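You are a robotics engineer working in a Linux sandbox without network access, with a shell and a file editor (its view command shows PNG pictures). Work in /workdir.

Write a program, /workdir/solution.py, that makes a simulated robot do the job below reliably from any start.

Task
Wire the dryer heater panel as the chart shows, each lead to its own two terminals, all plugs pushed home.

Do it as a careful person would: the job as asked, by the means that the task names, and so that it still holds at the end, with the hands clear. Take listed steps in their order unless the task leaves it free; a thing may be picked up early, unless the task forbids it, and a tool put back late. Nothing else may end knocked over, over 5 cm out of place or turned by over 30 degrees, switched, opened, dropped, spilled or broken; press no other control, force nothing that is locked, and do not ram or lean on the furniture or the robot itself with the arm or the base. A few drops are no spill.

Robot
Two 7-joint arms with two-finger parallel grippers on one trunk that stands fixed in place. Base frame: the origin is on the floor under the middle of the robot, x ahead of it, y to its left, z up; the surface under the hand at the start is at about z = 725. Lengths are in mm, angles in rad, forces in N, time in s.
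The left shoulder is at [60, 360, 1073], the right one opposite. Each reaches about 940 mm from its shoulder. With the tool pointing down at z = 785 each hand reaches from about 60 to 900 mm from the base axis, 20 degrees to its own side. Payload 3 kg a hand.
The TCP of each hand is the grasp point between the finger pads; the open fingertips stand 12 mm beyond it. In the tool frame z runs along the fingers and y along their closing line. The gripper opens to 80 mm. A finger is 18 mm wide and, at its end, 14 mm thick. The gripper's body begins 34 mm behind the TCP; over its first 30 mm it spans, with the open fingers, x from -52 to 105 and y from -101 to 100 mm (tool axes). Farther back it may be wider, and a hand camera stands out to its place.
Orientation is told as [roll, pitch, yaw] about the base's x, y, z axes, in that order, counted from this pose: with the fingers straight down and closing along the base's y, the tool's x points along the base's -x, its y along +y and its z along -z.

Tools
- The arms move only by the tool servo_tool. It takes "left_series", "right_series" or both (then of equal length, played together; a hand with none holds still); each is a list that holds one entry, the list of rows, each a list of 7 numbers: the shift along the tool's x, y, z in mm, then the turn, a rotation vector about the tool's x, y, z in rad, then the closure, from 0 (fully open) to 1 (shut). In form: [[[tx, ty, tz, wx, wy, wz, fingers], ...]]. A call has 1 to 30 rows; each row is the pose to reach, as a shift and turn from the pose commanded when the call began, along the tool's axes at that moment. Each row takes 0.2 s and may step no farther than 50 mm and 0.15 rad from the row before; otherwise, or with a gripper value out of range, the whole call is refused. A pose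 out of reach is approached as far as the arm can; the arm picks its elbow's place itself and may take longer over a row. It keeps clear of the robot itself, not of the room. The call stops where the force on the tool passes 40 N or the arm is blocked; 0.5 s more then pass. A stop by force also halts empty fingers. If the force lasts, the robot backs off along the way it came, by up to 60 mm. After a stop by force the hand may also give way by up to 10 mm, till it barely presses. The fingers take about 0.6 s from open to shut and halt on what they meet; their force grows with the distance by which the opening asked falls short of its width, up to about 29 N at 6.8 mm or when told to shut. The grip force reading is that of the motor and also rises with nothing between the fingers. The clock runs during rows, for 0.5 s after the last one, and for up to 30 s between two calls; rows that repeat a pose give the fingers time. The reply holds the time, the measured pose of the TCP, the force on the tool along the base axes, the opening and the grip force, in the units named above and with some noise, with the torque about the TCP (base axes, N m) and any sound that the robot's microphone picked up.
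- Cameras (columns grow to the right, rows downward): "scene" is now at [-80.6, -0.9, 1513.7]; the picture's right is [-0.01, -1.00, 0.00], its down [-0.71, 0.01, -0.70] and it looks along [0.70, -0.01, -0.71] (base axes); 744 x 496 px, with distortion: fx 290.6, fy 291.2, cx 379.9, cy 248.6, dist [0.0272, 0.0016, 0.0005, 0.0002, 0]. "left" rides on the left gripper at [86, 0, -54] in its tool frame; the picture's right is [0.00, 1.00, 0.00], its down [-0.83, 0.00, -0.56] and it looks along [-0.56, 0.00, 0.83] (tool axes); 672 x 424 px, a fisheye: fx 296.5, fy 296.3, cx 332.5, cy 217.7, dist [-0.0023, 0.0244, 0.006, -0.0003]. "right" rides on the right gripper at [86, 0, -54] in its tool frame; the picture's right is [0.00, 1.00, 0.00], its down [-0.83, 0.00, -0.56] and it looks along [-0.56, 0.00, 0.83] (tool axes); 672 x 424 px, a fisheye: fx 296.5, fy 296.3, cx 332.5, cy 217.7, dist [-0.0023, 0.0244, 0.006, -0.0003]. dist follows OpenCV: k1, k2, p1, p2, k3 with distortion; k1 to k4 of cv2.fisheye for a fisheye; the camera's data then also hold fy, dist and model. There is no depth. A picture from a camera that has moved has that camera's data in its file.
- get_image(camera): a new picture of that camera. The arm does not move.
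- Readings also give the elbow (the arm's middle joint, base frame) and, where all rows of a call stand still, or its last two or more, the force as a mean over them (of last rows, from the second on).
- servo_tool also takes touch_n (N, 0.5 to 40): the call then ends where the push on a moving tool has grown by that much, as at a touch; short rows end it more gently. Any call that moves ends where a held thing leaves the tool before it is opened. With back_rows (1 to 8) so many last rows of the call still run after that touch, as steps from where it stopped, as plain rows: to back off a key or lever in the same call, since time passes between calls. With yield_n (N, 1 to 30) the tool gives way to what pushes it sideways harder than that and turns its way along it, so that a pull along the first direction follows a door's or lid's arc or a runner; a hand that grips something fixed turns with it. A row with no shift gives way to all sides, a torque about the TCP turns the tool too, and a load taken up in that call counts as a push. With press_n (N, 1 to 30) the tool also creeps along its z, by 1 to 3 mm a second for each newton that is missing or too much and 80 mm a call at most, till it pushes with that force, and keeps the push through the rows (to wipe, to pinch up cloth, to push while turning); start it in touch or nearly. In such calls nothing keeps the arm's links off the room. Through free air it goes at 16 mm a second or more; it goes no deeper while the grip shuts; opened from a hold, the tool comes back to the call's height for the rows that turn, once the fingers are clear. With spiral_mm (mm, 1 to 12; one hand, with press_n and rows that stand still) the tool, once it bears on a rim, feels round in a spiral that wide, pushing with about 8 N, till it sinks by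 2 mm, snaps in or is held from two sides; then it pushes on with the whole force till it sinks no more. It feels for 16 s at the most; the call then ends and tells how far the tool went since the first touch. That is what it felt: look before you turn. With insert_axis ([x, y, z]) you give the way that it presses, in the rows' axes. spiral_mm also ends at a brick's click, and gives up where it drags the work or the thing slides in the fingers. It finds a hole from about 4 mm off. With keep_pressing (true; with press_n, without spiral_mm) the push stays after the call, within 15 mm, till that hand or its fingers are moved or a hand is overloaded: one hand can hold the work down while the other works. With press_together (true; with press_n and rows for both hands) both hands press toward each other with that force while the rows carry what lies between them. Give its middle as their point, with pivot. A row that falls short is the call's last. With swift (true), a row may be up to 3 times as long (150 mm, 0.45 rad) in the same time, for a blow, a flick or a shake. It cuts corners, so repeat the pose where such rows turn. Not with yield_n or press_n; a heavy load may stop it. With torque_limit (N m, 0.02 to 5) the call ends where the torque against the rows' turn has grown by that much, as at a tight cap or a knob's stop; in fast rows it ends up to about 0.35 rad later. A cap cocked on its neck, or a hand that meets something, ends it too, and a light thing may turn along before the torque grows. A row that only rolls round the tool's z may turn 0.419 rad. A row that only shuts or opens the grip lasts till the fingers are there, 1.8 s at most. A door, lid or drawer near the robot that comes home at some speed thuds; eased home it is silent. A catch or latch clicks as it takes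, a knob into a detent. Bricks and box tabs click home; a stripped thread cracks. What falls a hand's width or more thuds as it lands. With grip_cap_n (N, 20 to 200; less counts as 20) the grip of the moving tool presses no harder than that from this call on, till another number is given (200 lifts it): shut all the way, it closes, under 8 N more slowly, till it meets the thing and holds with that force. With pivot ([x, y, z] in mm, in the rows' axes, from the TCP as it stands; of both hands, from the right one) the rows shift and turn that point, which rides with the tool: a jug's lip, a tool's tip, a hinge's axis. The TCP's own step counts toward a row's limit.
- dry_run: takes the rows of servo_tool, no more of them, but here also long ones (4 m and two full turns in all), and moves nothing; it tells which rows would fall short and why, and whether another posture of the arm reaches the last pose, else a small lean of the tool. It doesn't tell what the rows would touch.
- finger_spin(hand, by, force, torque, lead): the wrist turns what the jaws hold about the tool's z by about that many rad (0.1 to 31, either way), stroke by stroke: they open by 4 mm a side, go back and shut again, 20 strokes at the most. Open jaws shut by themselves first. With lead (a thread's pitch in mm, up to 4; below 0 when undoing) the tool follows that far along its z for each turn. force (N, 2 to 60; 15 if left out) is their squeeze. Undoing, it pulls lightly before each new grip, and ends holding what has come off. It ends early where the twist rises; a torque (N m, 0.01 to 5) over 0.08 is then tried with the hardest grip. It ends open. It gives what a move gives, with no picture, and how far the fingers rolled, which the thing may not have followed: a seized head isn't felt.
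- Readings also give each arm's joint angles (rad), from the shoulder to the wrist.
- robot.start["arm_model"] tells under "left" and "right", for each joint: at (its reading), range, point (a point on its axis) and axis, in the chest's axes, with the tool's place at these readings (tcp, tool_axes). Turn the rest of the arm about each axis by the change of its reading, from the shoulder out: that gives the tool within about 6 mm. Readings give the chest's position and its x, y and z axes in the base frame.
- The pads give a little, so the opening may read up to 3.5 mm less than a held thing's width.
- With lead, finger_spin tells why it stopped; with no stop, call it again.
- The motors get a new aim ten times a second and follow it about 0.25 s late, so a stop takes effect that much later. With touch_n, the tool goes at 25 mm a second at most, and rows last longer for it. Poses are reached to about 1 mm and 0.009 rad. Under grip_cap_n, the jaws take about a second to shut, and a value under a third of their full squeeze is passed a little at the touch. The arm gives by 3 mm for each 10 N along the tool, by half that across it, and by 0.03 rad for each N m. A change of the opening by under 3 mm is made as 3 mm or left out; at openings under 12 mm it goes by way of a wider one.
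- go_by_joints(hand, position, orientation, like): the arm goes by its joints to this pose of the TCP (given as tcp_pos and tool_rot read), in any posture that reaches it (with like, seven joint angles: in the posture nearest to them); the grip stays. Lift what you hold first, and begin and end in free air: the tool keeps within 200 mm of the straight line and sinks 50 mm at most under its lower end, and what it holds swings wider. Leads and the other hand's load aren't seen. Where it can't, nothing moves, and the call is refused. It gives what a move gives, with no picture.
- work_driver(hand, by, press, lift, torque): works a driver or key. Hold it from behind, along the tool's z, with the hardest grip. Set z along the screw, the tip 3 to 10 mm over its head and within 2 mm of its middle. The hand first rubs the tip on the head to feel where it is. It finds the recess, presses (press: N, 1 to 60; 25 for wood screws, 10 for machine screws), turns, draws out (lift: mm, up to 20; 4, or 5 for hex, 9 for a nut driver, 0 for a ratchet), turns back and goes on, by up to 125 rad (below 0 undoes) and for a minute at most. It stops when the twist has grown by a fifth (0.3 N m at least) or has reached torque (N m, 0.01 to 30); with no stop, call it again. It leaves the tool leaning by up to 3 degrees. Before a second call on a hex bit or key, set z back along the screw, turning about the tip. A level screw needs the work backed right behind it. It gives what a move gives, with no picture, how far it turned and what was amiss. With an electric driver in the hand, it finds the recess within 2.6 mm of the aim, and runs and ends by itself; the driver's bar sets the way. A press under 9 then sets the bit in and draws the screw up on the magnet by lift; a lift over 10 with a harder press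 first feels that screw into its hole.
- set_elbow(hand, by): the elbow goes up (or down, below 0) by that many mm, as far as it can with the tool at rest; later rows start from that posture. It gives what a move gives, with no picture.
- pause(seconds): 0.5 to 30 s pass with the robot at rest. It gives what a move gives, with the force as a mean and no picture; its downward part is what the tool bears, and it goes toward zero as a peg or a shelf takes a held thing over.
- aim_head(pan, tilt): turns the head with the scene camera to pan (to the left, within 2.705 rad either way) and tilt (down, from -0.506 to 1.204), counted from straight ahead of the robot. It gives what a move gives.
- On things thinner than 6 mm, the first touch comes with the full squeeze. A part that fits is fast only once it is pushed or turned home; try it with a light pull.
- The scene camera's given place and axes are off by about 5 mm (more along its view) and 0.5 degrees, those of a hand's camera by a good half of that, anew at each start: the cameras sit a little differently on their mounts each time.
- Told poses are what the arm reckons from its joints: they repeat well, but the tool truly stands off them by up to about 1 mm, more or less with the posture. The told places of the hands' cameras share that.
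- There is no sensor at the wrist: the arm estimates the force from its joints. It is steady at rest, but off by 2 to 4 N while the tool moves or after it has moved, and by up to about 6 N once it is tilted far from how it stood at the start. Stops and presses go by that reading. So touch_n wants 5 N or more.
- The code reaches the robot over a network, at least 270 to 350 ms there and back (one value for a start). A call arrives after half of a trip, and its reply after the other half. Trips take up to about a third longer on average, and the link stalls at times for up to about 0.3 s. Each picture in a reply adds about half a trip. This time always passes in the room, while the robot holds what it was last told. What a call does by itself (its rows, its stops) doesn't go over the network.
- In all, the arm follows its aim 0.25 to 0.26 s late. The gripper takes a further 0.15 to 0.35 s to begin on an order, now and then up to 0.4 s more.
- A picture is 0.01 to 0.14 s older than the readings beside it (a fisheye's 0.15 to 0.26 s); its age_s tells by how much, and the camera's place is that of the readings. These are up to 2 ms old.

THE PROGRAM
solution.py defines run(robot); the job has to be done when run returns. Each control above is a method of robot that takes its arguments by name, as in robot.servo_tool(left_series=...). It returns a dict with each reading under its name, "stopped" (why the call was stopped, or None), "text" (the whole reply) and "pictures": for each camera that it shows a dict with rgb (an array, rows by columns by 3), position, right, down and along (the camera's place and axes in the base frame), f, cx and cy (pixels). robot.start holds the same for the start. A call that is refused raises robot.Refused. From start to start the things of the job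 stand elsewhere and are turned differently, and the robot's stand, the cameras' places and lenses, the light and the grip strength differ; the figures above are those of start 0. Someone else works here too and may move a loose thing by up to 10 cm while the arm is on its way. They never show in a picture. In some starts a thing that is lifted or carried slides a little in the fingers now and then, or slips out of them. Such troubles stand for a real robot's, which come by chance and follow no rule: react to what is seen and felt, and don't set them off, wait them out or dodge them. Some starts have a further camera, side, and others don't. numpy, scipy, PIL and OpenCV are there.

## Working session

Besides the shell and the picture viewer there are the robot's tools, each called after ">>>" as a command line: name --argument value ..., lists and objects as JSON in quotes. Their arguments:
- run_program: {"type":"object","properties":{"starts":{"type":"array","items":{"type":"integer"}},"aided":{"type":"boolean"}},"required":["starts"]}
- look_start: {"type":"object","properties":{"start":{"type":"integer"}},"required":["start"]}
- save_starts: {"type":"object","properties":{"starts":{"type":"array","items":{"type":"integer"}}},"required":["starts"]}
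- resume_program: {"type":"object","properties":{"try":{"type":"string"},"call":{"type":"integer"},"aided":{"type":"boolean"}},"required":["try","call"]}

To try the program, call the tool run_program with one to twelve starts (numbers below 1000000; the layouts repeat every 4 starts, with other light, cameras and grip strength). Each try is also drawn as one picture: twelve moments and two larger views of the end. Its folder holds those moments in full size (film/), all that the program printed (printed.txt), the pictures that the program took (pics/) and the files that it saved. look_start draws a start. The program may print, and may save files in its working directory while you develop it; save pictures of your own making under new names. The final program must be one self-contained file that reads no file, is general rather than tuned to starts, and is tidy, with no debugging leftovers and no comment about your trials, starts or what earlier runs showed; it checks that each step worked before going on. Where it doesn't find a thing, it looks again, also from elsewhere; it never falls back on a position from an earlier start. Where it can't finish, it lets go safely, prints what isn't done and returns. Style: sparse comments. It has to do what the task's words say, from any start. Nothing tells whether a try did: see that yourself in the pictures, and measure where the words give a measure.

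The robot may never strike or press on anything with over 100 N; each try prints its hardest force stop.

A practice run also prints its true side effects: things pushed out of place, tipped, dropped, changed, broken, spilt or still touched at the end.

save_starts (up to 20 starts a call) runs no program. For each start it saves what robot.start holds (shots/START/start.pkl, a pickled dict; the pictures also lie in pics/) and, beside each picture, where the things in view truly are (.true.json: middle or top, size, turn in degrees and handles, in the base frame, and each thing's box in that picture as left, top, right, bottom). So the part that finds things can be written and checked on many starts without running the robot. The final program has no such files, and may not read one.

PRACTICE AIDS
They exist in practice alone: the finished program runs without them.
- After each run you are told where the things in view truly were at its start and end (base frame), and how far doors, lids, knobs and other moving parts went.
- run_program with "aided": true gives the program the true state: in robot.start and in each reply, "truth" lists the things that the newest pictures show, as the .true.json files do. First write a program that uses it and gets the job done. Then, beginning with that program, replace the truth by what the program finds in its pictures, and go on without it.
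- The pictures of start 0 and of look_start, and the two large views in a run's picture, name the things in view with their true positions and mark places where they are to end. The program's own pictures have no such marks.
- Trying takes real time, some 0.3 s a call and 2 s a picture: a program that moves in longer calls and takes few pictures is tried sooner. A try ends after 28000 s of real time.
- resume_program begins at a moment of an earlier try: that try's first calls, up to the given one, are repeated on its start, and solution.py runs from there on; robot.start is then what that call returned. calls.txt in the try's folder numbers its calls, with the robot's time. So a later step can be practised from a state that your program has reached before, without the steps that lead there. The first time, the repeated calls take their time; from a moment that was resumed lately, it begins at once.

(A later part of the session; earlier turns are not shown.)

```bash
cd /workdir; cat src/m6_job.py
```

```text
# ---------------------------------------------------------------------- job

# Where the pin feels for the hole: (ahead, left) of the place sighted, from the middle outward.
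PROBES = sorted(((ahead - 1.1, 1.7 * row) for row in (-1, 0, 1) for ahead in range(abs(row) - 6, 7, 2)),
                key=lambda spot: np.hypot(spot[0] + 1.2, 1.8 * spot[1]))


class Job:
    def __init__(self, robot):
        self.rig = Rig(robot)
        self.troubles = (Trouble, robot.Refused)
        self.panel = self.planner = None
        self.wiring = {}
        self.plugged = set()
        self.hang = {}  # for each hand that holds the lead: how far ahead and below its free end hangs
        self.upright = {}  # for each hand that holds a plug ready for plugging in: its angle to the fingers
        self.misses = 0

    def done(self):
        return [colour for colour, pair in self.wiring.items() if self.plugged.issuperset(pair)]

    def check_grips(self):
        """Bring up to date what the hands hold; returns whether all is as it was."""
        before = len(self.hang), len(self.upright)
        for hand in list(self.hang):
            if self.rig.gap(hand) < 0.9:
                self.release(hand, 22)
            elif self.rig.gap(hand) < 8.5:
                self.upright.pop(hand, None)
        return before == (len(self.hang), len(self.upright))

    def confirm_grips(self):
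        if not self.check_grips():
            raise Trouble("a plug slipped in the fingers")

    def release(self, hand, opening):
        self.hang.pop(hand, None)
        self.upright.pop(hand, None)
        self.rig.fingers(hand, opening)

    # ---- places

    def stage(self):
        """Where plugs change hands: over the bare table in front of the panel."""
        return np.r_[(self.panel.centre - self.panel.R[:, 0] * 172)[:2], TABLE_Z + 70]

    def station(self, hand, back, up, facing, pitch):
        """A pose on the hand's own side of the stage, facing it."""
        yaw = -facing * SIDE[hand]
        return self.stage() - heading(yaw) * back + UP * up, attitude(yaw, pitch)

    def perch(self, hand):
        """The pose in which the free end of the hand's lead hangs at the stage."""
        return self.station(hand, *self.hang[hand], 90, 90)

    def rest(self, hand):
        return np.array([520.0, SIDE[hand] * 380, 1000]), attitude(-25 * SIDE[hand], 85)

    def park(self, hand):
        """Take an empty hand up, back and out of the other's way."""
        rig = self.rig
        p, R = rig.pose(hand)
        if norm(p - self.rest(hand)[0]) > 10:
            if p[2] < 940:
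                back = p - R[:, 2] * 45
                rig.go(hand, (back, R), rig.arms[hand].within_reach(np.r_[back[:2], 950], R), step=12)
            rig.go(hand, self.rest(hand))
            rig.swing(hand, self.rest(hand))

    # ---- looking

    def spot_panel(self):
        """Look over the table, from more places if need be, till the panel's pattern of holes is found."""
        rig = self.rig
        for ahead, aside, yaw, pitch, distance in ((760, 20, -15, 100, 310), (760, 120, -5, 105, 400),
                                                   (680, 60, -30, 100, 330), (820, 160, 0, 95, 340)):
            views = []
            for hand in HANDS:
                pose = viewpoint([ahead, aside * SIDE[hand], BLOCK_Z], yaw * SIDE[hand], pitch, distance)
                if rig.arms[hand].solve(*pose) is not None:
                    rig.swing(hand, pose)
                    views.append(rig.look(hand))
                    rig.swing(hand, self.rest(hand))
            for some in (views, views[:1], views[1:]):
                rough = some and find_panel(some)
                panel = rough and next(filter(None, (match_terminals(view, rough) for view in views)), None)
                if panel:
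                    return panel
        raise Trouble("the panel was not found")

    def survey(self):
        """Find the panel, and calibrate both cameras on its terminals."""
        rig, views = self.rig, []
        for hand in HANDS:
            rig.swing(hand, self.rest(hand))
        panel = self.spot_panel()
        for hand in HANDS:
            side = SIDE[hand]
            for aim, yaw, pitch, distance in (([0, 0], -20, 90, 280), ([0, 50], -75, 65, 220),
                                              ([0, 50], 20, 95, 220), ([-30, 70], -40, 110, 190)):
                pose = viewpoint(panel.centre + [aim[0], aim[1] * side, 0], yaw * side, pitch, distance)
                if rig.arms[hand].solve(*pose) is not None:
                    rig.swing(hand, pose)
                    views.append(rig.look(hand))
            rig.swing(hand, self.rest(hand))
        self.panel, rig.mount = calibrate(views, panel)

    def study_chart(self):
        """Read the chart until two pictures of it agree."""
        rig, readings = self.rig, []
        middle = self.panel.centre + self.panel.R @ [280, 0, 90]
        for views in (((0, 20, 52, 350), (0, -20, 50, 320)), ((20, 60, 58, 400), (-10, 120, 52, 350))):
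            for hand in HANDS:
                for yaw, aside, pitch, distance in views:
                    target = middle + [0, aside * SIDE[hand], 10]
                    pose = viewpoint(target, -yaw * SIDE[hand], pitch, distance)
                    if not self.wiring and rig.arms[hand].solve(*pose) is not None:
                        rig.swing(hand, pose)
                        reading = read_chart(rig.look(hand), middle)
                        self.wiring = reading if reading in readings else {}
                        readings += [reading] if reading else []
                self.park(hand)
        if not self.wiring:
            raise Trouble("the chart could not be read")
        self.planner = Planner(rig.arms, self.panel, self.wiring)

    def inspect(self):
        """Look at the panel from both sides, and strike off the plugs that are not in their terminals."""
        rig, views = self.rig, []
        for hand in HANDS:
            rig.fingers(hand, 80)
            rig.swing(hand, viewpoint(self.panel.centre + [0, 60 * SIDE[hand], 0], -10 * SIDE[hand], 95, 320))
            views.append(rig.look(hand))
            self.park(hand)
        self.plugged = {terminal for colour, pair in self.wiring.items() for terminal in pair
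                        if terminal in self.plugged and seated(views, self.panel, terminal, colour)}

    # ---- lifting a lead from the table

    def hold_cost(self, hand, pose, opening, clutter):
        tips = pose[0] + np.array([[x, y * (opening / 2 + 14), 0] for x in (-9, 9) for y in (-1, 1)]) @ pose[1].T
        return (self.rig.arms[hand].strain(*pose) + 12 * shortfall(self.panel.distance(tips).min(), 5)
                + 4 * min(1.5, shortfall(clearance(pose, clutter, opening).min(initial=99), 5))
                + 0.3 * self.planner.hazard(pose, self.done(), opening))

    def best_hold(self, hand, top, lead):
        """(pose, distance from the plug, things around) of the best way to take a lead, or None."""
        clutter, best = top.clutter(lead), (12, None)
        for point, yaw, inward in lead.holds():
            pose = np.r_[point, TABLE_Z + 13], attitude(yaw)
            cost = 1.5 * (inward > 0) + inward / 60 + abs(yaw) / 180
            cost += self.hold_cost(hand, pose, 18 if inward else 26, clutter)
            best = min(best, (cost, (pose, inward, clutter)), key=price)
        return best[1]

    def find_lead(self, colour):
        """The hand that is to lift this lead, and its hold."""
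        rig = self.rig
        for ahead, aside, yaw, pitch in ((-15, 320, -5, 105), (-150, 90, -60, 105), (60, 400, 25, 110),
                                         (170, 120, -30, 100)):
            for hand in HANDS:
                middle = self.panel.centre + [ahead, SIDE[hand] * aside, TABLE_Z - BLOCK_Z]
                pose = viewpoint(middle, yaw * SIDE[hand], pitch, 320)
                if rig.arms[hand].solve(*pose) is None:
                    continue
                rig.fingers(hand, 80)
                rig.swing(hand, pose)
                top = TableTop(rig.look(hand), self.panel, middle, (250, 260))
                lead = top.lead(colour)
                hold = lead and self.best_hold(hand, top, lead)
                if hold:
                    return hand, hold
                rig.swing(hand, self.rest(hand))
        raise Trouble(f"the {colour} lead was not found")

    def grasp(self, hand, colour, pose):
        """Look at the lead from close by and grip it; returns the hold."""
        rig = self.rig
        rig.opening[hand] = 80
        for _ in range(4):
            rig.go(hand, shifted(pose, UP * 150))
            top = TableTop(rig.look(hand), self.panel, pose[0] - pose[1][:, 0] * 40, (160, 160))
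            lead = top.lead(colour, 70)
            hold = lead and self.best_hold(hand, top, lead)
            if not hold:
                raise Trouble(f"the {colour} lead is no longer where it was")
            moved, (pose, inward, _) = norm(hold[0][0] - pose[0]), hold
            if moved < 25:
                break
        rig.opening[hand] = 18 if inward else 26
        rig.go(hand, shifted(pose, UP * 150), shifted(pose, UP * 20), step=20)
        depth, step = (-3, 0.8) if inward else (1.7, 1.5)
        touched = rig.move({hand: [shifted(pose, UP * depth)]}, step=step, touch_n=12)
        if touched or inward:
            rig.ease_off(hand, 0.4)
        if rig.pose(hand)[0][2] > pose[0][2] + 5:
            raise Trouble(f"a finger met something above the {colour} lead")
        if not inward:
            rig.fingers(hand, 15)
        gap = rig.fingers(hand, 0)
        if not (0.9 < gap < 3.5 if inward else 8.5 < gap < 13.5):
            self.release(hand, 26)
            raise Trouble(f"the fingers missed the {colour} lead")
        return hold

    def drag_clear(self, hand, pose, inward, clutter):
        """Draw a lead by its cord to where the fingers have room for its plug; returns the hold expected there."""
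        plug = shifted(pose, pose[1][:, 0] * inward)
        ways = [heading(way) * length for way in range(0, 360, 30) for length in (25, 45, 70)]
        way = min(ways, key=lambda way: self.hold_cost(hand, shifted(plug, way), 46, clutter) + norm(way) / 100
                  + self.hold_cost(hand, shifted(pose, way), 26, clutter)
                  + 20 * ((plug[0] + way)[0] < self.stage()[0]))
        self.rig.go(hand, shifted(pose, UP * 8), shifted(pose, way + UP * 8), shifted(pose, way + UP * 2), step=6)
        self.release(hand, 20)
        self.rig.go(hand, shifted(pose, way + UP * 60), step=15)
        return shifted(plug, way)

    def lift(self, colour):
        """Take a lead from the table by one end, if possible by its plug."""
        hand, (pose, _, _) = self.find_lead(colour)
        self.rig.swing(hand, shifted(pose, UP * 200))
        for drags_left in (2, 1, 0):
            pose, inward, clutter = self.grasp(hand, colour, pose)
            if not (inward and drags_left):
                break
            pose = self.drag_clear(hand, pose, inward, clutter)
        self.hang[hand] = 58, max(CORD + 24 - inward, 195) if inward else CORD + 4
        self.misses = 0

    def raise_to_stage(self, hand):
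        rig, place = self.rig, self.perch(hand)
        p, R = rig.pose(hand)
        if norm(p[:2] - self.stage()[:2]) > 90:
            height = 1030 if p[2] < 760 else 1090
            above = rig.arms[hand].within_reach(np.r_[p[:2], height], R)
            rig.move({hand: [above]}, step=18)
            rig.go(hand, (np.r_[place[0][0], p[1], height], attitude(np.clip(bearing(-R[:, 0]), -45, 45))), step=18)
        rig.go(hand, place, step=18)

    def lay_down(self, hand):
        """Lay the hanging lead on the table beside the panel."""
        start = np.r_[(self.panel.centre + self.panel.R @ [0, 350 * SIDE[hand], 0])[:2], TABLE_Z]
        self.raise_to_stage(hand)
        course = (([-150, 0, 305], 90), ([110, 0, 305], 70), ([110, 0, 200], 80), ([50, 0, 110], 95),
                  ([-40, 0, 35], 110))
        poses = (self.rig.arms[hand].within_reach(start + place, attitude(0, pitch)) for place, pitch in course)
        self.rig.go(hand, *poses, step=15)
        self.release(hand, 30)
        self.park(hand)

    # ---- taking the hanging plug

    def locate(self, hand):
        """The hanging plug, from three pictures of this hand and one of the other; None if it is not seen."""
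        rig, holder = self.rig, OTHER[hand]
        rig.opening[hand] = 80
        if norm(rig.pose(hand)[0] - self.stage()) > 200:
            rig.swing(hand, self.station(hand, 190, 140, 85, 80))
        for up in (70, 90, 60):
            rig.go(holder, shifted(self.perch(holder), UP * 80), step=10)
            rig.go(hand, self.station(hand, 95, up, 40, 80), step=20)
            without = rig.look(hand)
            rig.go(holder, self.perch(holder), step=6)
            rig.wait(3)
            watch, views = self.station(hand, 90, up, 85, 80), [rig.look(hand)]
            views[0].ground = without.rgb
            for aside in (30, -30):
                rig.go(hand, shifted(watch, watch[1][:, 1] * aside * SIDE[hand]), step=20)
                rig.wait(1)
                views.append(rig.look(hand))
            plug = Hanging([*views, rig.look(holder)], self.stage())
            self.confirm_grips()
            if plug.found:
                return plug
        return None

    def reach_for(self, hand, plug, pitch, roll):
        """Put the open fingers round the hanging plug, leaning and keeping to one side to spare the cord."""
        rig, (ahead, aside) = self.rig, approach(hand)
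        R = turn(ahead * np.radians(roll) * SIDE[hand]) @ attitude(bearing(ahead), 90 - LEAN + pitch)
        goal, followed = (plug.middle - R @ SEAT + aside * 11 - ahead * 0.8, R), 0
        lane = shifted(goal, aside * (5 + 3 * self.misses))
        rig.go(hand, shifted(lane, -ahead * 60))
        if hand == "left":
            rig.lower_elbow(hand, 1260)  # turns the bulge of this forearm away from the other hand
        rig.go(hand, lane, step=8)
        for tolerance in (1.8, 2.2, 3.5):
            rig.go(hand, shifted(goal, ahead * followed), step=3)
            rig.settle(hand, shifted(goal, ahead * followed))
            rig.wait(1.5)
            moved = drift(plug.views[-1], rig.look(OTHER[hand]), plug.middle) @ ahead
            if abs(moved - followed) < tolerance:
                return
            if abs(moved) > 10:
                break
            followed = moved
        raise Trouble("the hanging plug gave way to the gripper")

    def present(self, hand, plug):
        """Turn a plug on a kinked cord till its pin points away from this hand, and raise it for a flat grip."""
        rig, holder = self.rig, OTHER[hand]
        angle = (bearing(approach(hand)[0]) - bearing(plug.axis)) % 360 - 180
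        spin, (p, R) = turn(UP * np.radians(np.clip(angle, -70, 70))), rig.pose(holder)
        place = self.stage() + UP * 40
        pose = place + spin @ (p - plug.middle), spin @ R
        rig.go(hand, self.station(hand, 170, 90, 85, 45), step=20)
        rig.go(holder, pose, step=3)
        rig.settle(holder, pose)
        rig.wait(4)
        plug.middle, plug.axis, plug.views = place, spin @ plug.axis, [rig.look(holder)]

    def take(self, hand, colour):
        """Grip the hanging plug pin down."""
        rig, (ahead, aside) = self.rig, approach(hand)
        plug = self.locate(hand) if self.misses < 4 else None
        if plug and (abs(plug.axis @ aside) > 0.25 or plug.axis @ ahead < -0.3):
            self.present(hand, plug)
        pitch, roll = np.degrees(np.arcsin(plug.axis @ np.c_[ahead, aside])) if plug else (0, 0)
        if not (plug and plug.colour in (colour, None) and -60 < pitch < 16 and abs(roll) < 35):
            self.park(hand)
            self.lay_down(OTHER[hand])
            raise Trouble(f"no {colour} plug hung fit to be taken")
        own_pitch = max(min(pitch, 0) - 3 * self.misses, -48)
        self.misses += 1
        try:
            self.reach_for(hand, plug, own_pitch, np.clip(10 + roll, 10 + own_pitch / 3, 25))
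            if not 8.5 < rig.fingers(hand, 0) < 13:
                raise Trouble("the fingers missed the hanging plug")
        except Trouble:
            self.release(hand, 80)
            rig.go(hand, shifted(rig.pose(hand), -ahead * 60), step=15)
            raise
        self.hang[hand], self.misses = (46, 195), 0
        self.upright[hand] = np.clip(LEAN + pitch - own_pitch, 18, 29)

    def carry(self, paths):
        """Move both hands with the lead between them, stopping if the cord comes taut."""
        self.rig.go_both(paths, step=15, touch_n=14)
        self.confirm_grips()

    def level(self):
        """Bring both hands level at the stage, with too little slack for the cord to loop over a gripper."""
        rig = self.rig
        low, high = sorted(HANDS, key=lambda hand: rig.pose(hand)[0][2])
        if max(norm(rig.pose(hand)[0][:2] - self.stage()[:2]) for hand in HANDS) > 120:
            rise = UP * max(930 - rig.pose(low)[0][2], 0)
            self.carry({hand: [shifted(rig.pose(hand), rise), self.station(hand, 78, 170, 80, 66)] for hand in HANDS})
        elif rig.pose(high)[0][2] > rig.pose(low)[0][2] + 120:
            more = 0.7 * (self.hang[high][1] - 195)
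            back = shifted(rig.pose(low), self.panel.R @ [-25, (65 + more) * SIDE[low], 25])
            ends = {hand: self.station(hand, 80 + more, 120, 85, 66) for hand in HANDS}
            try:
                self.carry({low: [back, ends[low]], high: [self.station(high, 65, 165 + more, 90, 80), ends[high]]})
            except Trouble:
                if self.check_grips():
                    self.leave_to(high)
                raise

    def leave_to(self, keeper):
        """One hand rises; the other sinks and lets its end hang."""
        rig, other = self.rig, OTHER[keeper]
        rig.move({keeper: [self.station(keeper, 50, 190, 90, 66)], other: [self.station(other, 55, 45, 85, 70)]},
                 step=15, touch_n=18)
        self.confirm_grips()
        self.release(other, 80)
        rig.go_both({keeper: [self.perch(keeper)], other: [self.station(other, 90, 60, 85, 80)]}, step=10)

    # ---- plugging in

    def sight(self, hand, terminal, yaw):
        """Where to aim at the terminal, by what the camera shows of it and of the fingers."""
        socket, views = self.panel.sockets[terminal], []
        for height in (30, 12):
            self.rig.go(hand, holding(socket + UP * height, yaw, self.upright[hand]), step=8, touch_n=14)
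            views.append(self.rig.look(hand))
        offset = np.mean([finger_offset(view) for view in views])
        return socket + panel_shift(views, self.panel, socket) - heading(yaw + 90) * offset

    def probe(self, hand, level):
        """Set the pin down lightly; returns whether it sinks on under a little more force, as it does in a hole.

        Returns None if the pin is far from where it should be in the fingers.
        """
        rig, heights = self.rig, []
        rig.go(hand, shifted(level, UP * 8), step=10)
        rig.settle(hand, shifted(level, UP * 8))
        for force in (6, 12):
            if not rig.move({hand: [shifted(level, -UP * (force + 5))]}, step=1.0, touch_n=force):
                return None
            heights.append(rig.pose(hand)[0][2])
        return heights[0] - heights[1] > 0.9 if heights[1] < level[0][2] + 7 else None

    def press(self, hand, level, yaw, heard):
        """Push on a plug whose pin is in the hole, rocking it a little; returns whether it has snapped home.

        The arm gives way sideways under load, which would jam the pin, so each step takes that back.
        """
        rig = self.rig
        for ahead, force in ((0, 21), (1.5, 21), (-1.5, 21), (-3, 21), (3, 21), (0, 28)):
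            for _ in range(6):
                astray = (rig.pose(hand)[0] - level[0] - heading(yaw) * ahead) * [1, 1, 0]
                missing = force - rig.force(hand)[2]
                if "snap" in rig.sounds[heard:] or (missing < 2.5 and norm(astray) < 0.5):
                    break
                rig.nudge(hand, -astray - UP * np.clip(0.4 * missing, -2, 3))
        return "snap" in rig.sounds[heard:]

    def firm_down(self, hand):
        """Push a plug that has snapped in straight to the bottom, and keep a light push on it."""
        for force in (21, 5):
            for _ in range(8):
                excess = self.rig.force(hand) - UP * force
                if np.abs(excess).max() < 3:
                    break
                self.rig.nudge(hand, np.maximum(excess * [0.25, 0.25, 0.4], -3))

    def push_in(self, hand, terminal, yaw):
        """Find the hole with the pin, push the plug in till it snaps, and let it go."""
        rig = self.rig
        socket, heard = self.sight(hand, terminal, yaw), len(rig.sounds)
        for ahead, left in PROBES:
            self.confirm_grips()
            level = holding(socket + heading(yaw) * ahead + heading(yaw + 90) * left, yaw, self.upright[hand])
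            sank = self.probe(hand, level)
            entered = sank or "snap" in rig.sounds[heard:]
            if entered and self.press(hand, level, yaw, heard):
                self.plugged.add(terminal)
                self.firm_down(hand)
                self.release(hand, 22)
                return
            rig.go(hand, rig.pose(hand), (np.r_[rig.pose(hand)[0][:2], level[0][2] + 8], level[1]), step=5)
            if entered or sank is None:
                break
        del self.upright[hand]
        raise Trouble(f"the plug did not go into terminal {terminal + 1}")

    def plug_first(self, colour):
        """Carry both plugs from the stage to the panel, and push one in."""
        cost, route = self.planner.route(colour, self.done())
        if not np.isfinite(cost):
            raise Trouble(f"the {colour} lead's terminals are out of reach")
        first, terminal, yaw, waiting = route
        over = [holding(self.panel.sockets[terminal] + UP * height, yaw) for height in (150, 30)]
        self.level()
        self.carry({first: [self.station(first, 78, 170, 80, 66), *over],
                    OTHER[first]: [self.station(OTHER[first], 78, 170, 80, 66), shifted(waiting, UP * 60), waiting]})
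        self.push_in(first, terminal, yaw)
        self.park(first)

    def plug_second(self, hand, terminal):
        yaw = self.planner.stance(hand, terminal, self.done(), True)[1]
        self.rig.go(hand, *self.planner.course(self.rig.pose(hand), terminal, yaw), step=12)
        self.push_in(hand, terminal, yaw)
        self.park(hand)

    def unplug(self, terminal):
        """Pull a plug out again, so that its lead can be taken afresh."""
        rig, socket, done = self.rig, self.panel.sockets[terminal], self.done()
        hand = min(set(HANDS) - set(self.hang), key=lambda hand: self.planner.stance(hand, terminal, done))
        yaw = self.planner.stance(hand, terminal, done)[1]
        for other in self.hang:
            rig.go(other, shifted(rig.pose(other), UP * 50), self.planner.waiting(hand, terminal, yaw, 0, done)[1],
                   step=12)
        grip = holding(socket - UP * PIN, yaw)
        behind = shifted(grip, -heading(yaw) * 22)
        rig.opening[hand] = 24
        rig.go(hand, shifted(behind, UP * 170))
        rig.go(hand, behind, grip, step=5, touch_n=12)
        self.plugged.discard(terminal)
        if not 8.5 < rig.fingers(hand, 0) < 13:
            self.release(hand, 24)
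            raise Trouble(f"there is no plug in terminal {terminal + 1}")
        self.hang[hand], self.upright[hand] = (46, 195), LEAN
        rig.go(hand, shifted(grip, UP * 30), step=3)

    # ---- the whole job

    def advance(self, colour):
        """Do the next step for this lead, whatever state it is in."""
        self.confirm_grips()
        held, pair = list(self.hang), self.wiring[colour]
        home = [terminal for terminal in pair if terminal in self.plugged]
        if home and self.upright:
            self.plug_second(held[0], self.planner.mates[home[0]])
        elif home:
            self.unplug(home[0])
        elif not held:
            self.lift(colour)
        elif len(held) == 1:
            self.raise_to_stage(held[0])
            self.take(OTHER[held[0]], colour)
        elif len(self.upright) < 2:
            self.level()
            self.leave_to(max(held, key=lambda hand: hand in self.upright))
        else:
            self.plug_first(colour)

    def clear_hands(self):
        """Park the hands that hold nothing."""
        self.check_grips()
        for hand in sorted(set(HANDS) - set(self.hang), key=lambda hand: -self.rig.pose(hand)[0][2]):
            self.release(hand, max(self.rig.opening[hand], 22))
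            self.park(hand)

    def attempt(self, step, *arguments):
        try:
            step(*arguments)
            return True
        except self.troubles as trouble:
            print("Setback:", trouble)
            return False

    def connect(self, colour):
        setbacks = 0
        while colour not in self.done() and setbacks < 8:
            if not self.attempt(self.advance, colour):
                setbacks += 1
                self.attempt(self.clear_hands)
        self.put_away()

    def put_away(self):
        """Lay down what is still held, and park both hands."""
        self.attempt(self.clear_hands)
        if len(self.hang) == 2:
            self.attempt(self.level)
        if len(self.hang) == 2 and not self.attempt(self.leave_to, "right"):
            self.release("left", 30)
        self.attempt(self.clear_hands)
        for hand in list(self.hang):
            if not self.attempt(self.lay_down, hand):
                self.release(hand, 30)
        self.attempt(self.clear_hands)

    def work(self):
        for step in (self.survey, self.study_chart):
            if not any(self.attempt(step) for _ in range(3)):
                print("Not done: no lead is wired.")
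                return
        for _ in range(3):
            for colour in self.planner.order(self.done()):
                self.connect(colour)
                self.attempt(self.inspect)
        missing = ", ".join(colour for colour in self.wiring if colour not in self.done())
        print(f"Not done: the {missing} lead." if missing else "All leads are plugged in as the chart shows.")


def run(robot):
    Job(robot).work()
```

```bash
cd /workdir; cat src/m0_head.py src/m1_arm.py src/m4_rig.py; cat dev/t35.py dev/x13.py dev/x14.py
```

```text
"""Wire the heater panel as its chart shows.

Each lead is lifted by one end. Each hand in turn takes the plug that hangs
down, so that both plugs end up pin down in the fingers; then the two are
pushed into their terminals one after the other.
"""
import functools
import itertools
import re

import cv2
import numpy as np
from scipy import ndimage, optimize, sparse
from scipy.sparse import csgraph
from scipy.spatial import cKDTree
from scipy.spatial.transform import Rotation

HANDS = ("left", "right")
SIDE = {"left": 1, "right": -1}
OTHER = {"left": "right", "right": "left"}
UP = np.array([0.0, 0.0, 1.0])
TABLE_Z = 725.0


class Trouble(Exception):
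    """A step did not work out."""


# ---------------------------------------------------------------- geometry

def unit(v):
    v = np.asarray(v, float)
    return v / (np.linalg.norm(v, axis=-1, keepdims=True) + 1e-12)


def norm(v):
    return np.linalg.norm(v, axis=-1)


def heading(yaw):
    return np.array([np.cos(np.radians(yaw)), np.sin(np.radians(yaw)), 0.0])


def bearing(v):
    return float(np.degrees(np.arctan2(v[1], v[0])))


def turn(vector):
    return cv2.Rodrigues(np.asarray(vector, float))[0]


def turn_vector(R):
    return Rotation.from_matrix(R).as_rotvec()


def attitude(yaw, pitch=90.0):
    """Tool axes with the fingers `pitch` degrees below level and the camera behind them."""
    ahead, s, c = heading(yaw), np.sin(np.radians(pitch)), np.cos(np.radians(pitch))
    x, z = -UP * c - ahead * s, ahead * c - UP * s
    return np.column_stack([x, np.cross(z, x), z])


def between(a, b, share):
    return a[0] + (b[0] - a[0]) * share, a[1] @ turn(turn_vector(a[1].T @ b[1]) * share)


class Arm:
    """Kinematics of one arm."""

    REST = np.array([0.1, 0.5, 0.2, 1.9, 0.0, 1.0, -0.6])
    EASE = np.array([0.7, 0.2, 0.7, 0.1, 0.25, 0.5, 0.03])

    def __init__(self, start, hand):
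        model = start["arm_model"][hand]
        axes, origin = np.array(start["chest axes"]).T, np.array(start["chest position"])
        self.at = np.array(model["at"])
        self.low, self.high = np.array(model["range"]).T
        self.points = np.array(model["point"]) @ axes.T + origin
        self.axes = unit(model["axis"]) @ axes.T
        self.tcp = axes @ np.array(model["tcp"]) + origin
        self.R = Rotation.from_matrix(axes @ np.array(model["tool_axes"]).T).as_matrix()
        self.cross = np.array([np.cross(np.eye(3), a) for a in self.axes])

    def forward(self, q):
        angle = (q - self.at)[:, None, None]
        turns = np.eye(3) + np.sin(angle) * self.cross + (1 - np.cos(angle)) * self.cross @ self.cross
        R, shift, points, axes = np.eye(3), np.zeros(3), np.zeros((7, 3)), np.zeros((7, 3))
        for i in range(7):
            points[i], axes[i] = R @ self.points[i] + shift, R @ self.axes[i]
            R = R @ turns[i]
            shift = points[i] - R @ self.points[i]
        return R @ self.tcp + shift, R @ self.R, points, axes

    def solve(self, p, R):
        """An easy posture that reaches the pose, or None."""
        q, low, high = self.REST.copy(), self.low + 0.35, self.high - 0.35
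        low[3] = 0.6
        for i in range(60):
            tcp, now, points, axes = self.forward(q)
            error = np.r_[(p - tcp) / 300, cv2.Rodrigues(R @ now.T)[0].ravel()]
            J = np.r_[np.cross(axes, tcp - points).T / 300, axes.T]
            over, weight = q - np.clip(q, low, high), min(1e5, 30 * 2.0 ** i)
            damping = self.EASE + 20 * (over != 0) + 0.5 + 0.05 * weight * norm(error)
            step = np.linalg.solve(weight * J.T @ J + np.diag(damping),
                                   weight * J.T @ error - self.EASE * (q - self.REST) - 20 * over)
            size = np.abs(step).max() + 1e-12
            q = np.clip(q + step * min(1, 0.4 / size), self.low + 0.03, self.high - 0.03)
            if i > 12 and size < 2e-3:
                break
        return q if norm(error) < 2e-3 else None

    def strain(self, p, R):
        """How near to its limits the arm is in this pose; inf if out of reach."""
        q = self.solve(p, R)
        if q is None:
            return np.inf
        room = np.minimum(q - self.low, self.high - q)
        room[3] = min(room[3], q[3] - 0.45)
        return float(np.sum(np.maximum(0, 0.45 - room) ** 2) * 10 + 0.1 * self.EASE @ (q - self.REST) ** 2)

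    def within_reach(self, p, R):
        """The pose, drawn in toward the robot as far as is needed to reach it with ease."""
        for back in range(0, 200, 15):
            q = self.solve(p - [back, 0, 0], R)
            if q is not None and q[3] > 0.65:
                return p - [back, 0, 0], R
        return p, R

    def links(self, p, R):
        """Points along the forearm and the wrist in this pose."""
        q = self.solve(p, R)
        points = self.forward(self.REST if q is None else q)[2]
        corners = np.array([points[3], points[4], p - R[:, 2] * 207, points[6]])
        return np.linspace(corners[:-1], corners[1:], 8).reshape(-1, 3)


def hull(gap):
    """The gripper as boxes (low corner, high corner) in the tool frame."""
    tip, root = gap / 2 + 14, gap / 2 + 27
    return np.array([[[-9, -tip, -5], [9, tip, 12]], [[-10, -root, -34], [10, root, -5]],
                     [[-21, -101, -100], [21, 101, -34]], [[-52, -16, -81], [-21, 16, -42]],
                     [[72, -15, -79], [100, 15, -46]], [[21, -15, -100], [107, 15, -62]],
                     [[-46, -46, -290], [46, 46, -100]]], float)


def clearance(pose, points, gap=12.0):
    """Signed distance of each point from the gripper."""
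    boxes, local = hull(gap), ((points - pose[0]) @ pose[1])[:, None]
    out = np.maximum(boxes[:, 0] - local, local - boxes[:, 1])
    return (norm(np.maximum(out, 0)) + np.minimum(out.max(-1), 0)).min(-1)


def skin(pose, gap=12.0):
    """Points on the edges of the gripper's boxes."""
    shares = np.array([s for s in itertools.product(np.linspace(0, 1, 5), repeat=3)
                       if sum(v in (0, 1) for v in s) >= 2])
    boxes = hull(gap)[:, None]
    return (boxes[:, :, 0] + shares * (boxes[:, :, 1] - boxes[:, :, 0])).reshape(-1, 3) @ pose[1].T + pose[0]


def hands_apart(a, b):
    return min(clearance(a, skin(b)).min(), clearance(b, skin(a)).min())


# ------------------------------------------------------------------- motion

class Rig:
    """The robot, with moves given as poses in the base frame."""

    DOWN = np.diag([-1.0, 1.0, -1.0])

    def __init__(self, robot):
        self.robot, self.reading = robot, robot.start
        self.arms = {h: Arm(robot.start, h) for h in HANDS}
        self.opening = {h: 80.0 for h in HANDS}
        self.mount = {h: np.zeros(6) for h in HANDS}
        self.aim = {h: self.pose(h) for h in HANDS}
        self.sounds = []

    def call(self, name, **arguments):
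        reply = getattr(self.robot, name)(**arguments)
        if "left_tcp_pos" in reply:
            self.reading = reply
        self.sounds += re.findall("snap", " ".join(re.findall(r"heard.*", reply["text"])))
        return reply

    def pose(self, hand):
        R = Rotation.from_euler("xyz", self.reading[hand + "_tool_rot"]).as_matrix() @ self.DOWN
        return np.array(self.reading[hand + "_tcp_pos"], float), R

    def gap(self, hand):
        return self.reading[hand + "_finger_gap"]

    def force(self, hand):
        return np.array(self.reading[hand + "_contact_force"], float)

    def look(self, hand):
        picture = self.call("get_image", camera=hand)["pictures"][hand]
        return View(picture, hand, self.pose(hand), self.mount[hand])

    def wait(self, seconds):
        self.call("pause", seconds=seconds)

    def origin(self, hand):
        """The pose that rows count from: the last aim where a load holds the hand off it."""
        return self.aim[hand] if norm(self.aim[hand][0] - self.pose(hand)[0]) > 2.5 else self.pose(hand)

    def play(self, tracks, **options):
        series = {}
        for hand, track in tracks.items():
            p0, R0 = self.origin(hand)
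            closure = 1 - self.opening[hand] / 80
            series[hand + "_series"] = [[np.r_[R0.T @ (p - p0), turn_vector(R0.T @ R), closure].tolist()
                                         for p, R in track]]
        reply = self.call("servo_tool", **series, **options)
        short = "out of reach" in reply["text"] and any(self.miss(h, tracks[h][-1]) > 3 for h in tracks)
        stopped = reply["stopped"] or ("it fell short" if short else None)
        for hand, track in tracks.items():
            self.aim[hand] = self.pose(hand) if stopped else track[-1]
        return stopped

    def move(self, paths, step=30.0, **options):
        """Lead one or both hands through equally many poses; returns why it stopped, if it did."""
        tracks, last = {h: [] for h in paths}, {h: self.origin(h) for h in paths}
        for goals in zip(*paths.values()):
            goals = dict(zip(paths, goals))
            rows = max(max(norm(goals[h][0] - last[h][0]) / step,
                           norm(turn_vector(last[h][1].T @ goals[h][1])) / 0.11) for h in paths)
            for share in np.linspace(0, 1, int(rows) + 2)[1:]:
                for h in paths:
                    tracks[h].append(between(last[h], goals[h], share))
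            last = goals
        for first in range(0, len(tracks[next(iter(paths))]), 30):
            part = {h: track[first:first + 30] for h, track in tracks.items()}
            stopped = self.play(part, **options)
            if stopped:
                return stopped
        return None

    def miss(self, hand, pose):
        p, R = self.pose(hand)
        return norm(p - pose[0]) + 60 * norm(turn_vector(R.T @ pose[1]))

    def go(self, hand, *poses, **options):
        stopped = self.move({hand: poses}, **options)
        if stopped:
            raise Trouble(f"the {hand} hand was stopped: {stopped}")

    def go_both(self, paths, **options):
        stopped = self.move(paths, **options)
        if stopped:
            raise Trouble(f"the hands were stopped: {stopped}")

    def nudge(self, hand, by, **options):
        self.move({hand: [shifted(self.origin(hand), by)]}, step=1.5, **options)

    def ease_off(self, hand, rise):
        """Stop pressing on what the hand has met."""
        self.nudge(hand, self.pose(hand)[0] - self.aim[hand][0] + UP * rise)

    def settle(self, hand, pose):
        for _ in range(3):
            if norm(self.pose(hand)[0] - pose[0]) < 0.45:
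                break
            self.go(hand, pose)

    def swing(self, hand, pose):
        """Go by the joints, which also brings the arm into an easy posture."""
        posture = self.arms[hand].solve(*pose)
        if posture is None:
            raise Trouble(f"a pose is out of the {hand} hand's reach")
        angles = Rotation.from_matrix(pose[1] @ self.DOWN).as_euler("xyz")
        try:
            self.call("go_by_joints", hand=hand, position=pose[0].tolist(), orientation=angles.tolist(),
                      like=posture.tolist())
            self.aim[hand] = self.pose(hand)
        except self.robot.Refused:
            self.go(hand, pose)
        if self.miss(hand, pose) > 10:
            raise Trouble(f"the {hand} hand did not arrive")

    def lower_elbow(self, hand, height):
        excess = self.reading[hand + "_elbow"][2] - height
        if excess > 8:
            self.call("set_elbow", hand=hand, by=-excess)

    def fingers(self, hand, opening):
        self.opening[hand] = opening
        if self.play({hand: [self.origin(hand)]}):
            self.play({hand: [self.origin(hand)]})
        for _ in range(3):
            gap = self.gap(hand)
            if abs(gap - opening) < 2 or (opening == 0 and gap < 14):
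                break
            self.wait(0.5)
        return self.gap(hand)


exec(open('/workdir/dev/env2.py').read())
W=dict(red=(1,2),orange=(3,10),yellow=(5,11),blue=(4,9),purple=(7,8),white=(0,6))
t=time.time(); P=Planner(ARM,Panel([740,29.8,762],0),W); o=P.order([]); print('time',time.time()-t)
for order in (o,('purple','blue','white','red','orange','yellow'),('purple','white','blue','red','orange','yellow')):
    done=[]; tot=0
    for c in order:
        cost,(first,a,yaw,pose)=P.route(c,done); tot+=cost
        later=P.stance(OTHER[first],P.mates[a],done,True)[1]
        k=int(np.argmin([norm(P.waiting_pose(first,a,k)[0]-pose[0])+norm(P.waiting_pose(first,a,k)[1]-pose[1]).sum() for k in range(35)]))
        print(c,'%.2f'%cost,first,a+1,yaw,'later',later,'wait',pose[0],'%.0f'%bearing(-pose[1][:,0]),{d:round(P.snagging(first,a,d)[k],2) for d in done},'crowd %.2f arm %.2f'%(P.crowding(first,a,yaw)[k],P.arm_cost(first,a,yaw,k))); done.append(c)
    print(tot)
# light logging: no extra calls
import sys
np.set_printoptions(precision=1, suppress=True, linewidth=200)
_call=Rig.call; _log=[]; _n=[0]
def _c(self,name,**k):
    before={h:(self.pose(h)[0],self.force(h)) for h in HANDS}
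    r=_call(self,name,**k); _n[0]+=1
    f=sys._getframe(1); names=[]
    while f and len(names)<6: names.append(f.f_code.co_name); f=f.f_back
    h='left' if 'left_series' in k else 'right'
    extra=[l for l in r['text'].split('\n') if l.strip() and not l.startswith(('t:','left_','right_','chest','head ','left joints','right joints','stops so far'))]
    if name=='servo_tool':
        _log.append('%d %s %s F%s %s %s'%(_n[0],h,self.pose(h)[0],self.force(h),'<'.join(x for x in names if x not in('play','move','nudge','go'))[:40],[e[:110] for e in extra if 'as much as was asked' not in e]))
    if r.get('stopped') and 'as much as was asked' not in r['stopped']: print('STOP',_log[-1][:230])
    return r
Rig.call=_c
_run=run
def run(robot):
    try: _run(robot)
    finally: open('log.txt','w').write('\n'.join(_log))
_sight=Job.sight
def _s(self,hand,terminal,yaw):
    global panel_shift,finger_offset
    ps,fo=panel_shift,finger_offset; rec=[]
    def ps2(views,panel,near):
        r=ps(views,panel,near); rec.append(('shift',r.round(2),[[i+1 for i,_ in sight_holes(v,panel,6)] for v in views])); return r
    def fo2(v):
        r=fo(v); rec.append(round(float(r),2)); return r
    panel_shift,finger_offset=ps2,fo2
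    try: out=_sight(self,hand,terminal,yaw)
    finally: panel_shift,finger_offset=ps,fo
    self._info=[hand,terminal+1,yaw,rec,out.round(2)]; self._np=0
    return out
Job.sight=_s
_probe=Job.probe
def _p(self,hand,level):
    self._np+=1; return _probe(self,hand,level)
Job.probe=_p
_push=Job.push_in
def _pi(self,hand,terminal,yaw):
    try: return _push(self,hand,terminal,yaw)
    finally:
        k=getattr(self,'_np',0); _log.append('PUSH %s probes %d at %s'%(getattr(self,'_info',None),k,np.round(PROBES[k-1],1)))
Job.push_in=_pi
```

```bash
cd /workdir; diff dev/src_059/m5_plan.py src/m5_plan.py; diff dev/src_059/m6_job.py src/m6_job.py; time python3 dev/t35.py
```

```text
42a43
>     WAITS = np.array(list(itertools.product(range(60, 151, 15), range(20, 101, 20))))  # way from the terminal, yaw
46a48
>         self.mates = {a: b for pair in wiring.values() for a, b in (pair, pair[::-1])}
90,101c92,131
<     def order(self, done):
<         """The remaining leads, in the order that is least in its own way."""
<         @functools.cache
<         def rest(done):
<             options = [(0, ())] * (len(done) == len(self.wiring))
<             for colour in set(self.wiring) - done:
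<                 cost, later = rest(done | {colour})
<                 options.append((cost + self.ways(colour, done)[0][0], (colour, *later)))
<             return min(options)
<         return rest(frozenset(done))[1]
< 
<     def arms_apart(self, poses):
---
>     def waiting_pose(self, first, terminal, place):
>         way, facing = self.WAITS[place]
>         return holding(self.sockets[terminal] + heading(-SIDE[first] * way) * 130 + UP * 90, SIDE[first] * facing)
> 
>     def course(self, start, terminal, yaw):
>         """Poses from where the second hand waits to over its terminal, as high above the leads as its cord allows."""
>         end, anchor, poses = holding(self.sockets[terminal], yaw), self.sockets[self.mates[terminal]], []
>         for p, R in (between(start, end, share) for share in np.linspace(0, 1, 13)):
>             height = np.sqrt(max(175 ** 2 - norm((p - anchor)[:2]) ** 2, 0)) - PIN
>             poses.append((np.r_[p[:2], end[0][2] + np.clip(height, 40, 135)], R))
>         return poses
> 
>     @functools.cache
>     def crowding(self, first, terminal, yaw):
>         """For each waiting place, the cost of standing near the first hand or of bending the cord back."""
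>         over, costs = [holding(self.sockets[terminal] + UP * h, yaw) for h in (-PIN, 40)], []
>         for place, (way, facing) in enumerate(self.WAITS):
>             pose, toward = self.waiting_pose(first, terminal, place), heading(-SIDE[first] * way)
>             costs.append(20 * shortfall(min(hands_apart(o, pose) for o in over), 70)
>                          + 0.3 * max(0, -toward @ heading(yaw)) + 0.3 * (1 + toward @ heading(SIDE[first] * facing)))
>         return np.array(costs)
> 
>     @functools.cache
>     def snagging(self, first, terminal, colour):
>         """For each waiting place, the cost of meeting this lead there, or of hooking its arch on the way on."""
>         arch, costs = self.cords[colour][2:5], []
>         for place in range(len(self.WAITS)):
>             pose = self.waiting_pose(first, terminal, place)
>             tips = np.array([p - UP * 30 for p, _ in [pose, *self.course(pose, self.mates[terminal], 0)]])
>             apart = arch - tips[:, None, None]
>             under = np.where(apart[..., 2] > 0, norm(apart[..., :2]), np.inf).min((0, 2))
>             costs.append(self.hazard(pose, [colour]) + 6 * shortfall(under, 30).mean())
>         return np.array(costs)
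> 
>     @functools.cache
>     def arm_cost(self, first, terminal, yaw, place):
>         """Cost of the arms being near each other or near their limits while the second hand waits."""
>         second = OTHER[first]
>         poses = {first: holding(self.sockets[terminal] - UP * PIN, yaw),
>                  second: self.waiting_pose(first, terminal, place)}
103,104c133,135
<         return min(hands_apart(*poses.values()), norm(links["left"][:, None] - links["right"]).min() - 150,
<                    *(clearance(poses[hand], links[OTHER[hand]]).min() - 70 for hand in HANDS))
---
>         apart = min(hands_apart(*poses.values()), norm(links["left"][:, None] - links["right"]).min() - 150,
>                     *(clearance(poses[hand], links[OTHER[hand]]).min() - 70 for hand in HANDS))
>         return 20 * shortfall(apart, 70) + self.arms[second].strain(*poses[second])
108,118c139,142
<         socket, second, side = self.sockets[terminal], OTHER[first], SIDE[first]
<         over, options = [holding(socket + UP * h, yaw) for h in (-PIN, 40)], []
<         for way, facing in itertools.product(range(-30, 61, 15), range(20, 101, 20)):
<             toward = heading(-side * (90 + way))
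<             pose = holding(socket + toward * 130 + UP * 90, side * facing)
<             cost = 20 * shortfall(min(hands_apart(o, pose) for o in over), 70) + self.hazard(pose, done)
<             cost += 0.3 * max(0, -toward @ heading(yaw)) + 0.3 * (1 + toward @ heading(side * facing))
<             options.append((cost + abs(side * facing - later) / 300, pose))
<         options = [(cost + 20 * shortfall(self.arms_apart({first: over[0], second: pose}), 70)
<                     + self.arms[second].strain(*pose), pose) for cost, pose in sorted(options, key=price)[:8]]
<         return min(options, key=price)
---
>         costs = (self.crowding(first, terminal, yaw) + sum(self.snagging(first, terminal, c) for c in done)
>                  + np.abs(SIDE[first] * self.WAITS[:, 1] - later) / 300)
>         cost, place = min((costs[k] + self.arm_cost(first, terminal, yaw, k), k) for k in np.argsort(costs)[:8])
>         return cost, self.waiting_pose(first, terminal, place)
121c145
<         """The hand that goes first, its terminal and yaw, and the pose that the other waits in."""
---
>         """The cost, and the hand that goes first, its terminal and yaw, and the pose that the other waits in."""
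127,129c151,162
<         if best[1] is None:
<             raise Trouble(f"the {colour} lead's terminals are out of reach")
<         return best[1]
---
>         return best
> 
>     def order(self, done):
>         """The remaining leads, in the order that is least in its own way."""
>         @functools.cache
>         def rest(done):
>             options = [(0, ())] * (len(done) == len(self.wiring))
>             for colour in set(self.wiring) - done:
>                 cost, later = rest(done | {colour})
>                 options.append((cost + self.route(colour, done)[0], (colour, *later)))
>             return min(options)
>         return rest(frozenset(done))[1]
439c439,442
<         first, terminal, yaw, waiting = self.planner.route(colour, self.done())
---
>         cost, route = self.planner.route(colour, self.done())
>         if not np.isfinite(cost):
>             raise Trouble(f"the {colour} lead's terminals are out of reach")
>         first, terminal, yaw, waiting = route
447,448c450
<     def plug_second(self, hand, terminal, mate):
<         sockets = self.panel.sockets
---
>     def plug_second(self, hand, terminal):
450,451c452
<         height = np.clip(np.sqrt(max(165 ** 2 - norm(sockets[terminal] - sockets[mate]) ** 2, 0)) - PIN, 40, 95)
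<         self.rig.go(hand, holding(sockets[terminal] + UP * height, yaw), step=12)
---
>         self.rig.go(hand, *self.planner.course(self.rig.pose(hand), terminal, yaw), step=12)
483c484
<             self.plug_second(held[0], sum(pair) - home[0], home[0])
---
>             self.plug_second(held[0], self.planner.mates[home[0]])
time 12.747058629989624
purple 0.09 right 9 70.0 later -90.0 wait [755.82 177.37 881.27] -80 {} crowd 0.00 arm 0.01
white 0.31 left 7 -90.0 later 10.0 wait [723.47  83.57 881.27] 60 {'purple': np.float64(0.01)} crowd 0.00 arm 0.02
red 1.45 right 3 80.0 later -50.0 wait [623.47 164.03 881.27] -60 {'purple': np.float64(0.0), 'white': np.float64(0.0)} crowd 0.00 arm 0.04
blue 1.87 right 10 80.0 later -40.0 wait [854.47 126.39 881.27] -80 {'purple': np.float64(0.02), 'white': np.float64(0.0), 'red': np.float64(0.0)} crowd 0.07 arm 0.08
orange 1.93 right 11 110.0 later 30.0 wait [695.74  -7.32 881.27] -40 {'purple': np.float64(0.0), 'white': np.float64(0.0), 'red': np.float64(0.0), 'blue': np.float64(0.02)} crowd 0.00 arm 0.03
yellow 3.83 right 12 90.0 later 30.0 wait [696.55 -44.63 881.27] -60 {'purple': np.float64(0.0), 'white': np.float64(0.0), 'red': np.float64(0.0), 'blue': np.float64(1.53), 'orange': np.float64(1.57)} crowd 0.01 arm 0.11
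9.476653936210006
purple 0.09 right 9 70.0 later -90.0 wait [755.82 177.37 881.27] -80 {} crowd 0.00 arm 0.01
blue 1.66 right 10 80.0 later -40.0 wait [723.47 126.03 881.27] -60 {'purple': np.float64(0.01)} crowd 0.00 arm 0.02
white 0.31 left 7 -90.0 later 10.0 wait [723.47  83.57 881.27] 60 {'purple': np.float64(0.01), 'blue': np.float64(0.0)} crowd 0.00 arm 0.02
red 3.19 right 2 30.0 later 0.0 wait [724.18 289.37 881.27] -100 {'purple': np.float64(0.0), 'blue': np.float64(0.0), 'white': np.float64(0.0)} crowd 0.44 arm 0.01
orange 1.93 right 11 110.0 later 30.0 wait [695.74  -7.32 881.27] -40 {'purple': np.float64(0.0), 'blue': np.float64(0.02), 'white': np.float64(0.0), 'red': np.float64(0.0)} crowd 0.00 arm 0.03
yellow 3.83 right 12 90.0 later 30.0 wait [696.55 -44.63 881.27] -60 {'purple': np.float64(0.0), 'blue': np.float64(1.53), 'white': np.float64(0.0), 'red': np.float64(0.0), 'orange': np.float64(1.57)} crowd 0.01 arm 0.11
11.013746579252235
purple 0.09 right 9 70.0 later -90.0 wait [755.82 177.37 881.27] -80 {} crowd 0.00 arm 0.01
white 0.31 left 7 -90.0 later 10.0 wait [723.47  83.57 881.27] 60 {'purple': np.float64(0.01)} crowd 0.00 arm 0.02
blue 1.87 right 10 80.0 later -40.0 wait [854.47 126.39 881.27] -80 {'purple': np.float64(0.02), 'white': np.float64(0.0)} crowd 0.07 arm 0.08
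red 3.19 right 2 30.0 later 0.0 wait [724.18 289.37 881.27] -100 {'purple': np.float64(0.0), 'white': np.float64(0.0), 'blue': np.float64(0.0)} crowd 0.44 arm 0.01
orange 1.93 right 11 110.0 later 30.0 wait [695.74  -7.32 881.27] -40 {'purple': np.float64(0.0), 'white': np.float64(0.0), 'blue': np.float64(0.02), 'red': np.float64(0.0)} crowd 0.00 arm 0.03
yellow 3.83 right 12 90.0 later 30.0 wait [696.55 -44.63 881.27] -60 {'purple': np.float64(0.0), 'white': np.float64(0.0), 'blue': np.float64(1.53), 'red': np.float64(0.0), 'orange': np.float64(1.57)} crowd 0.01 arm 0.11
11.22108381874927
real	0m13.205s
user	0m13.360s
sys	0m0.036s
```

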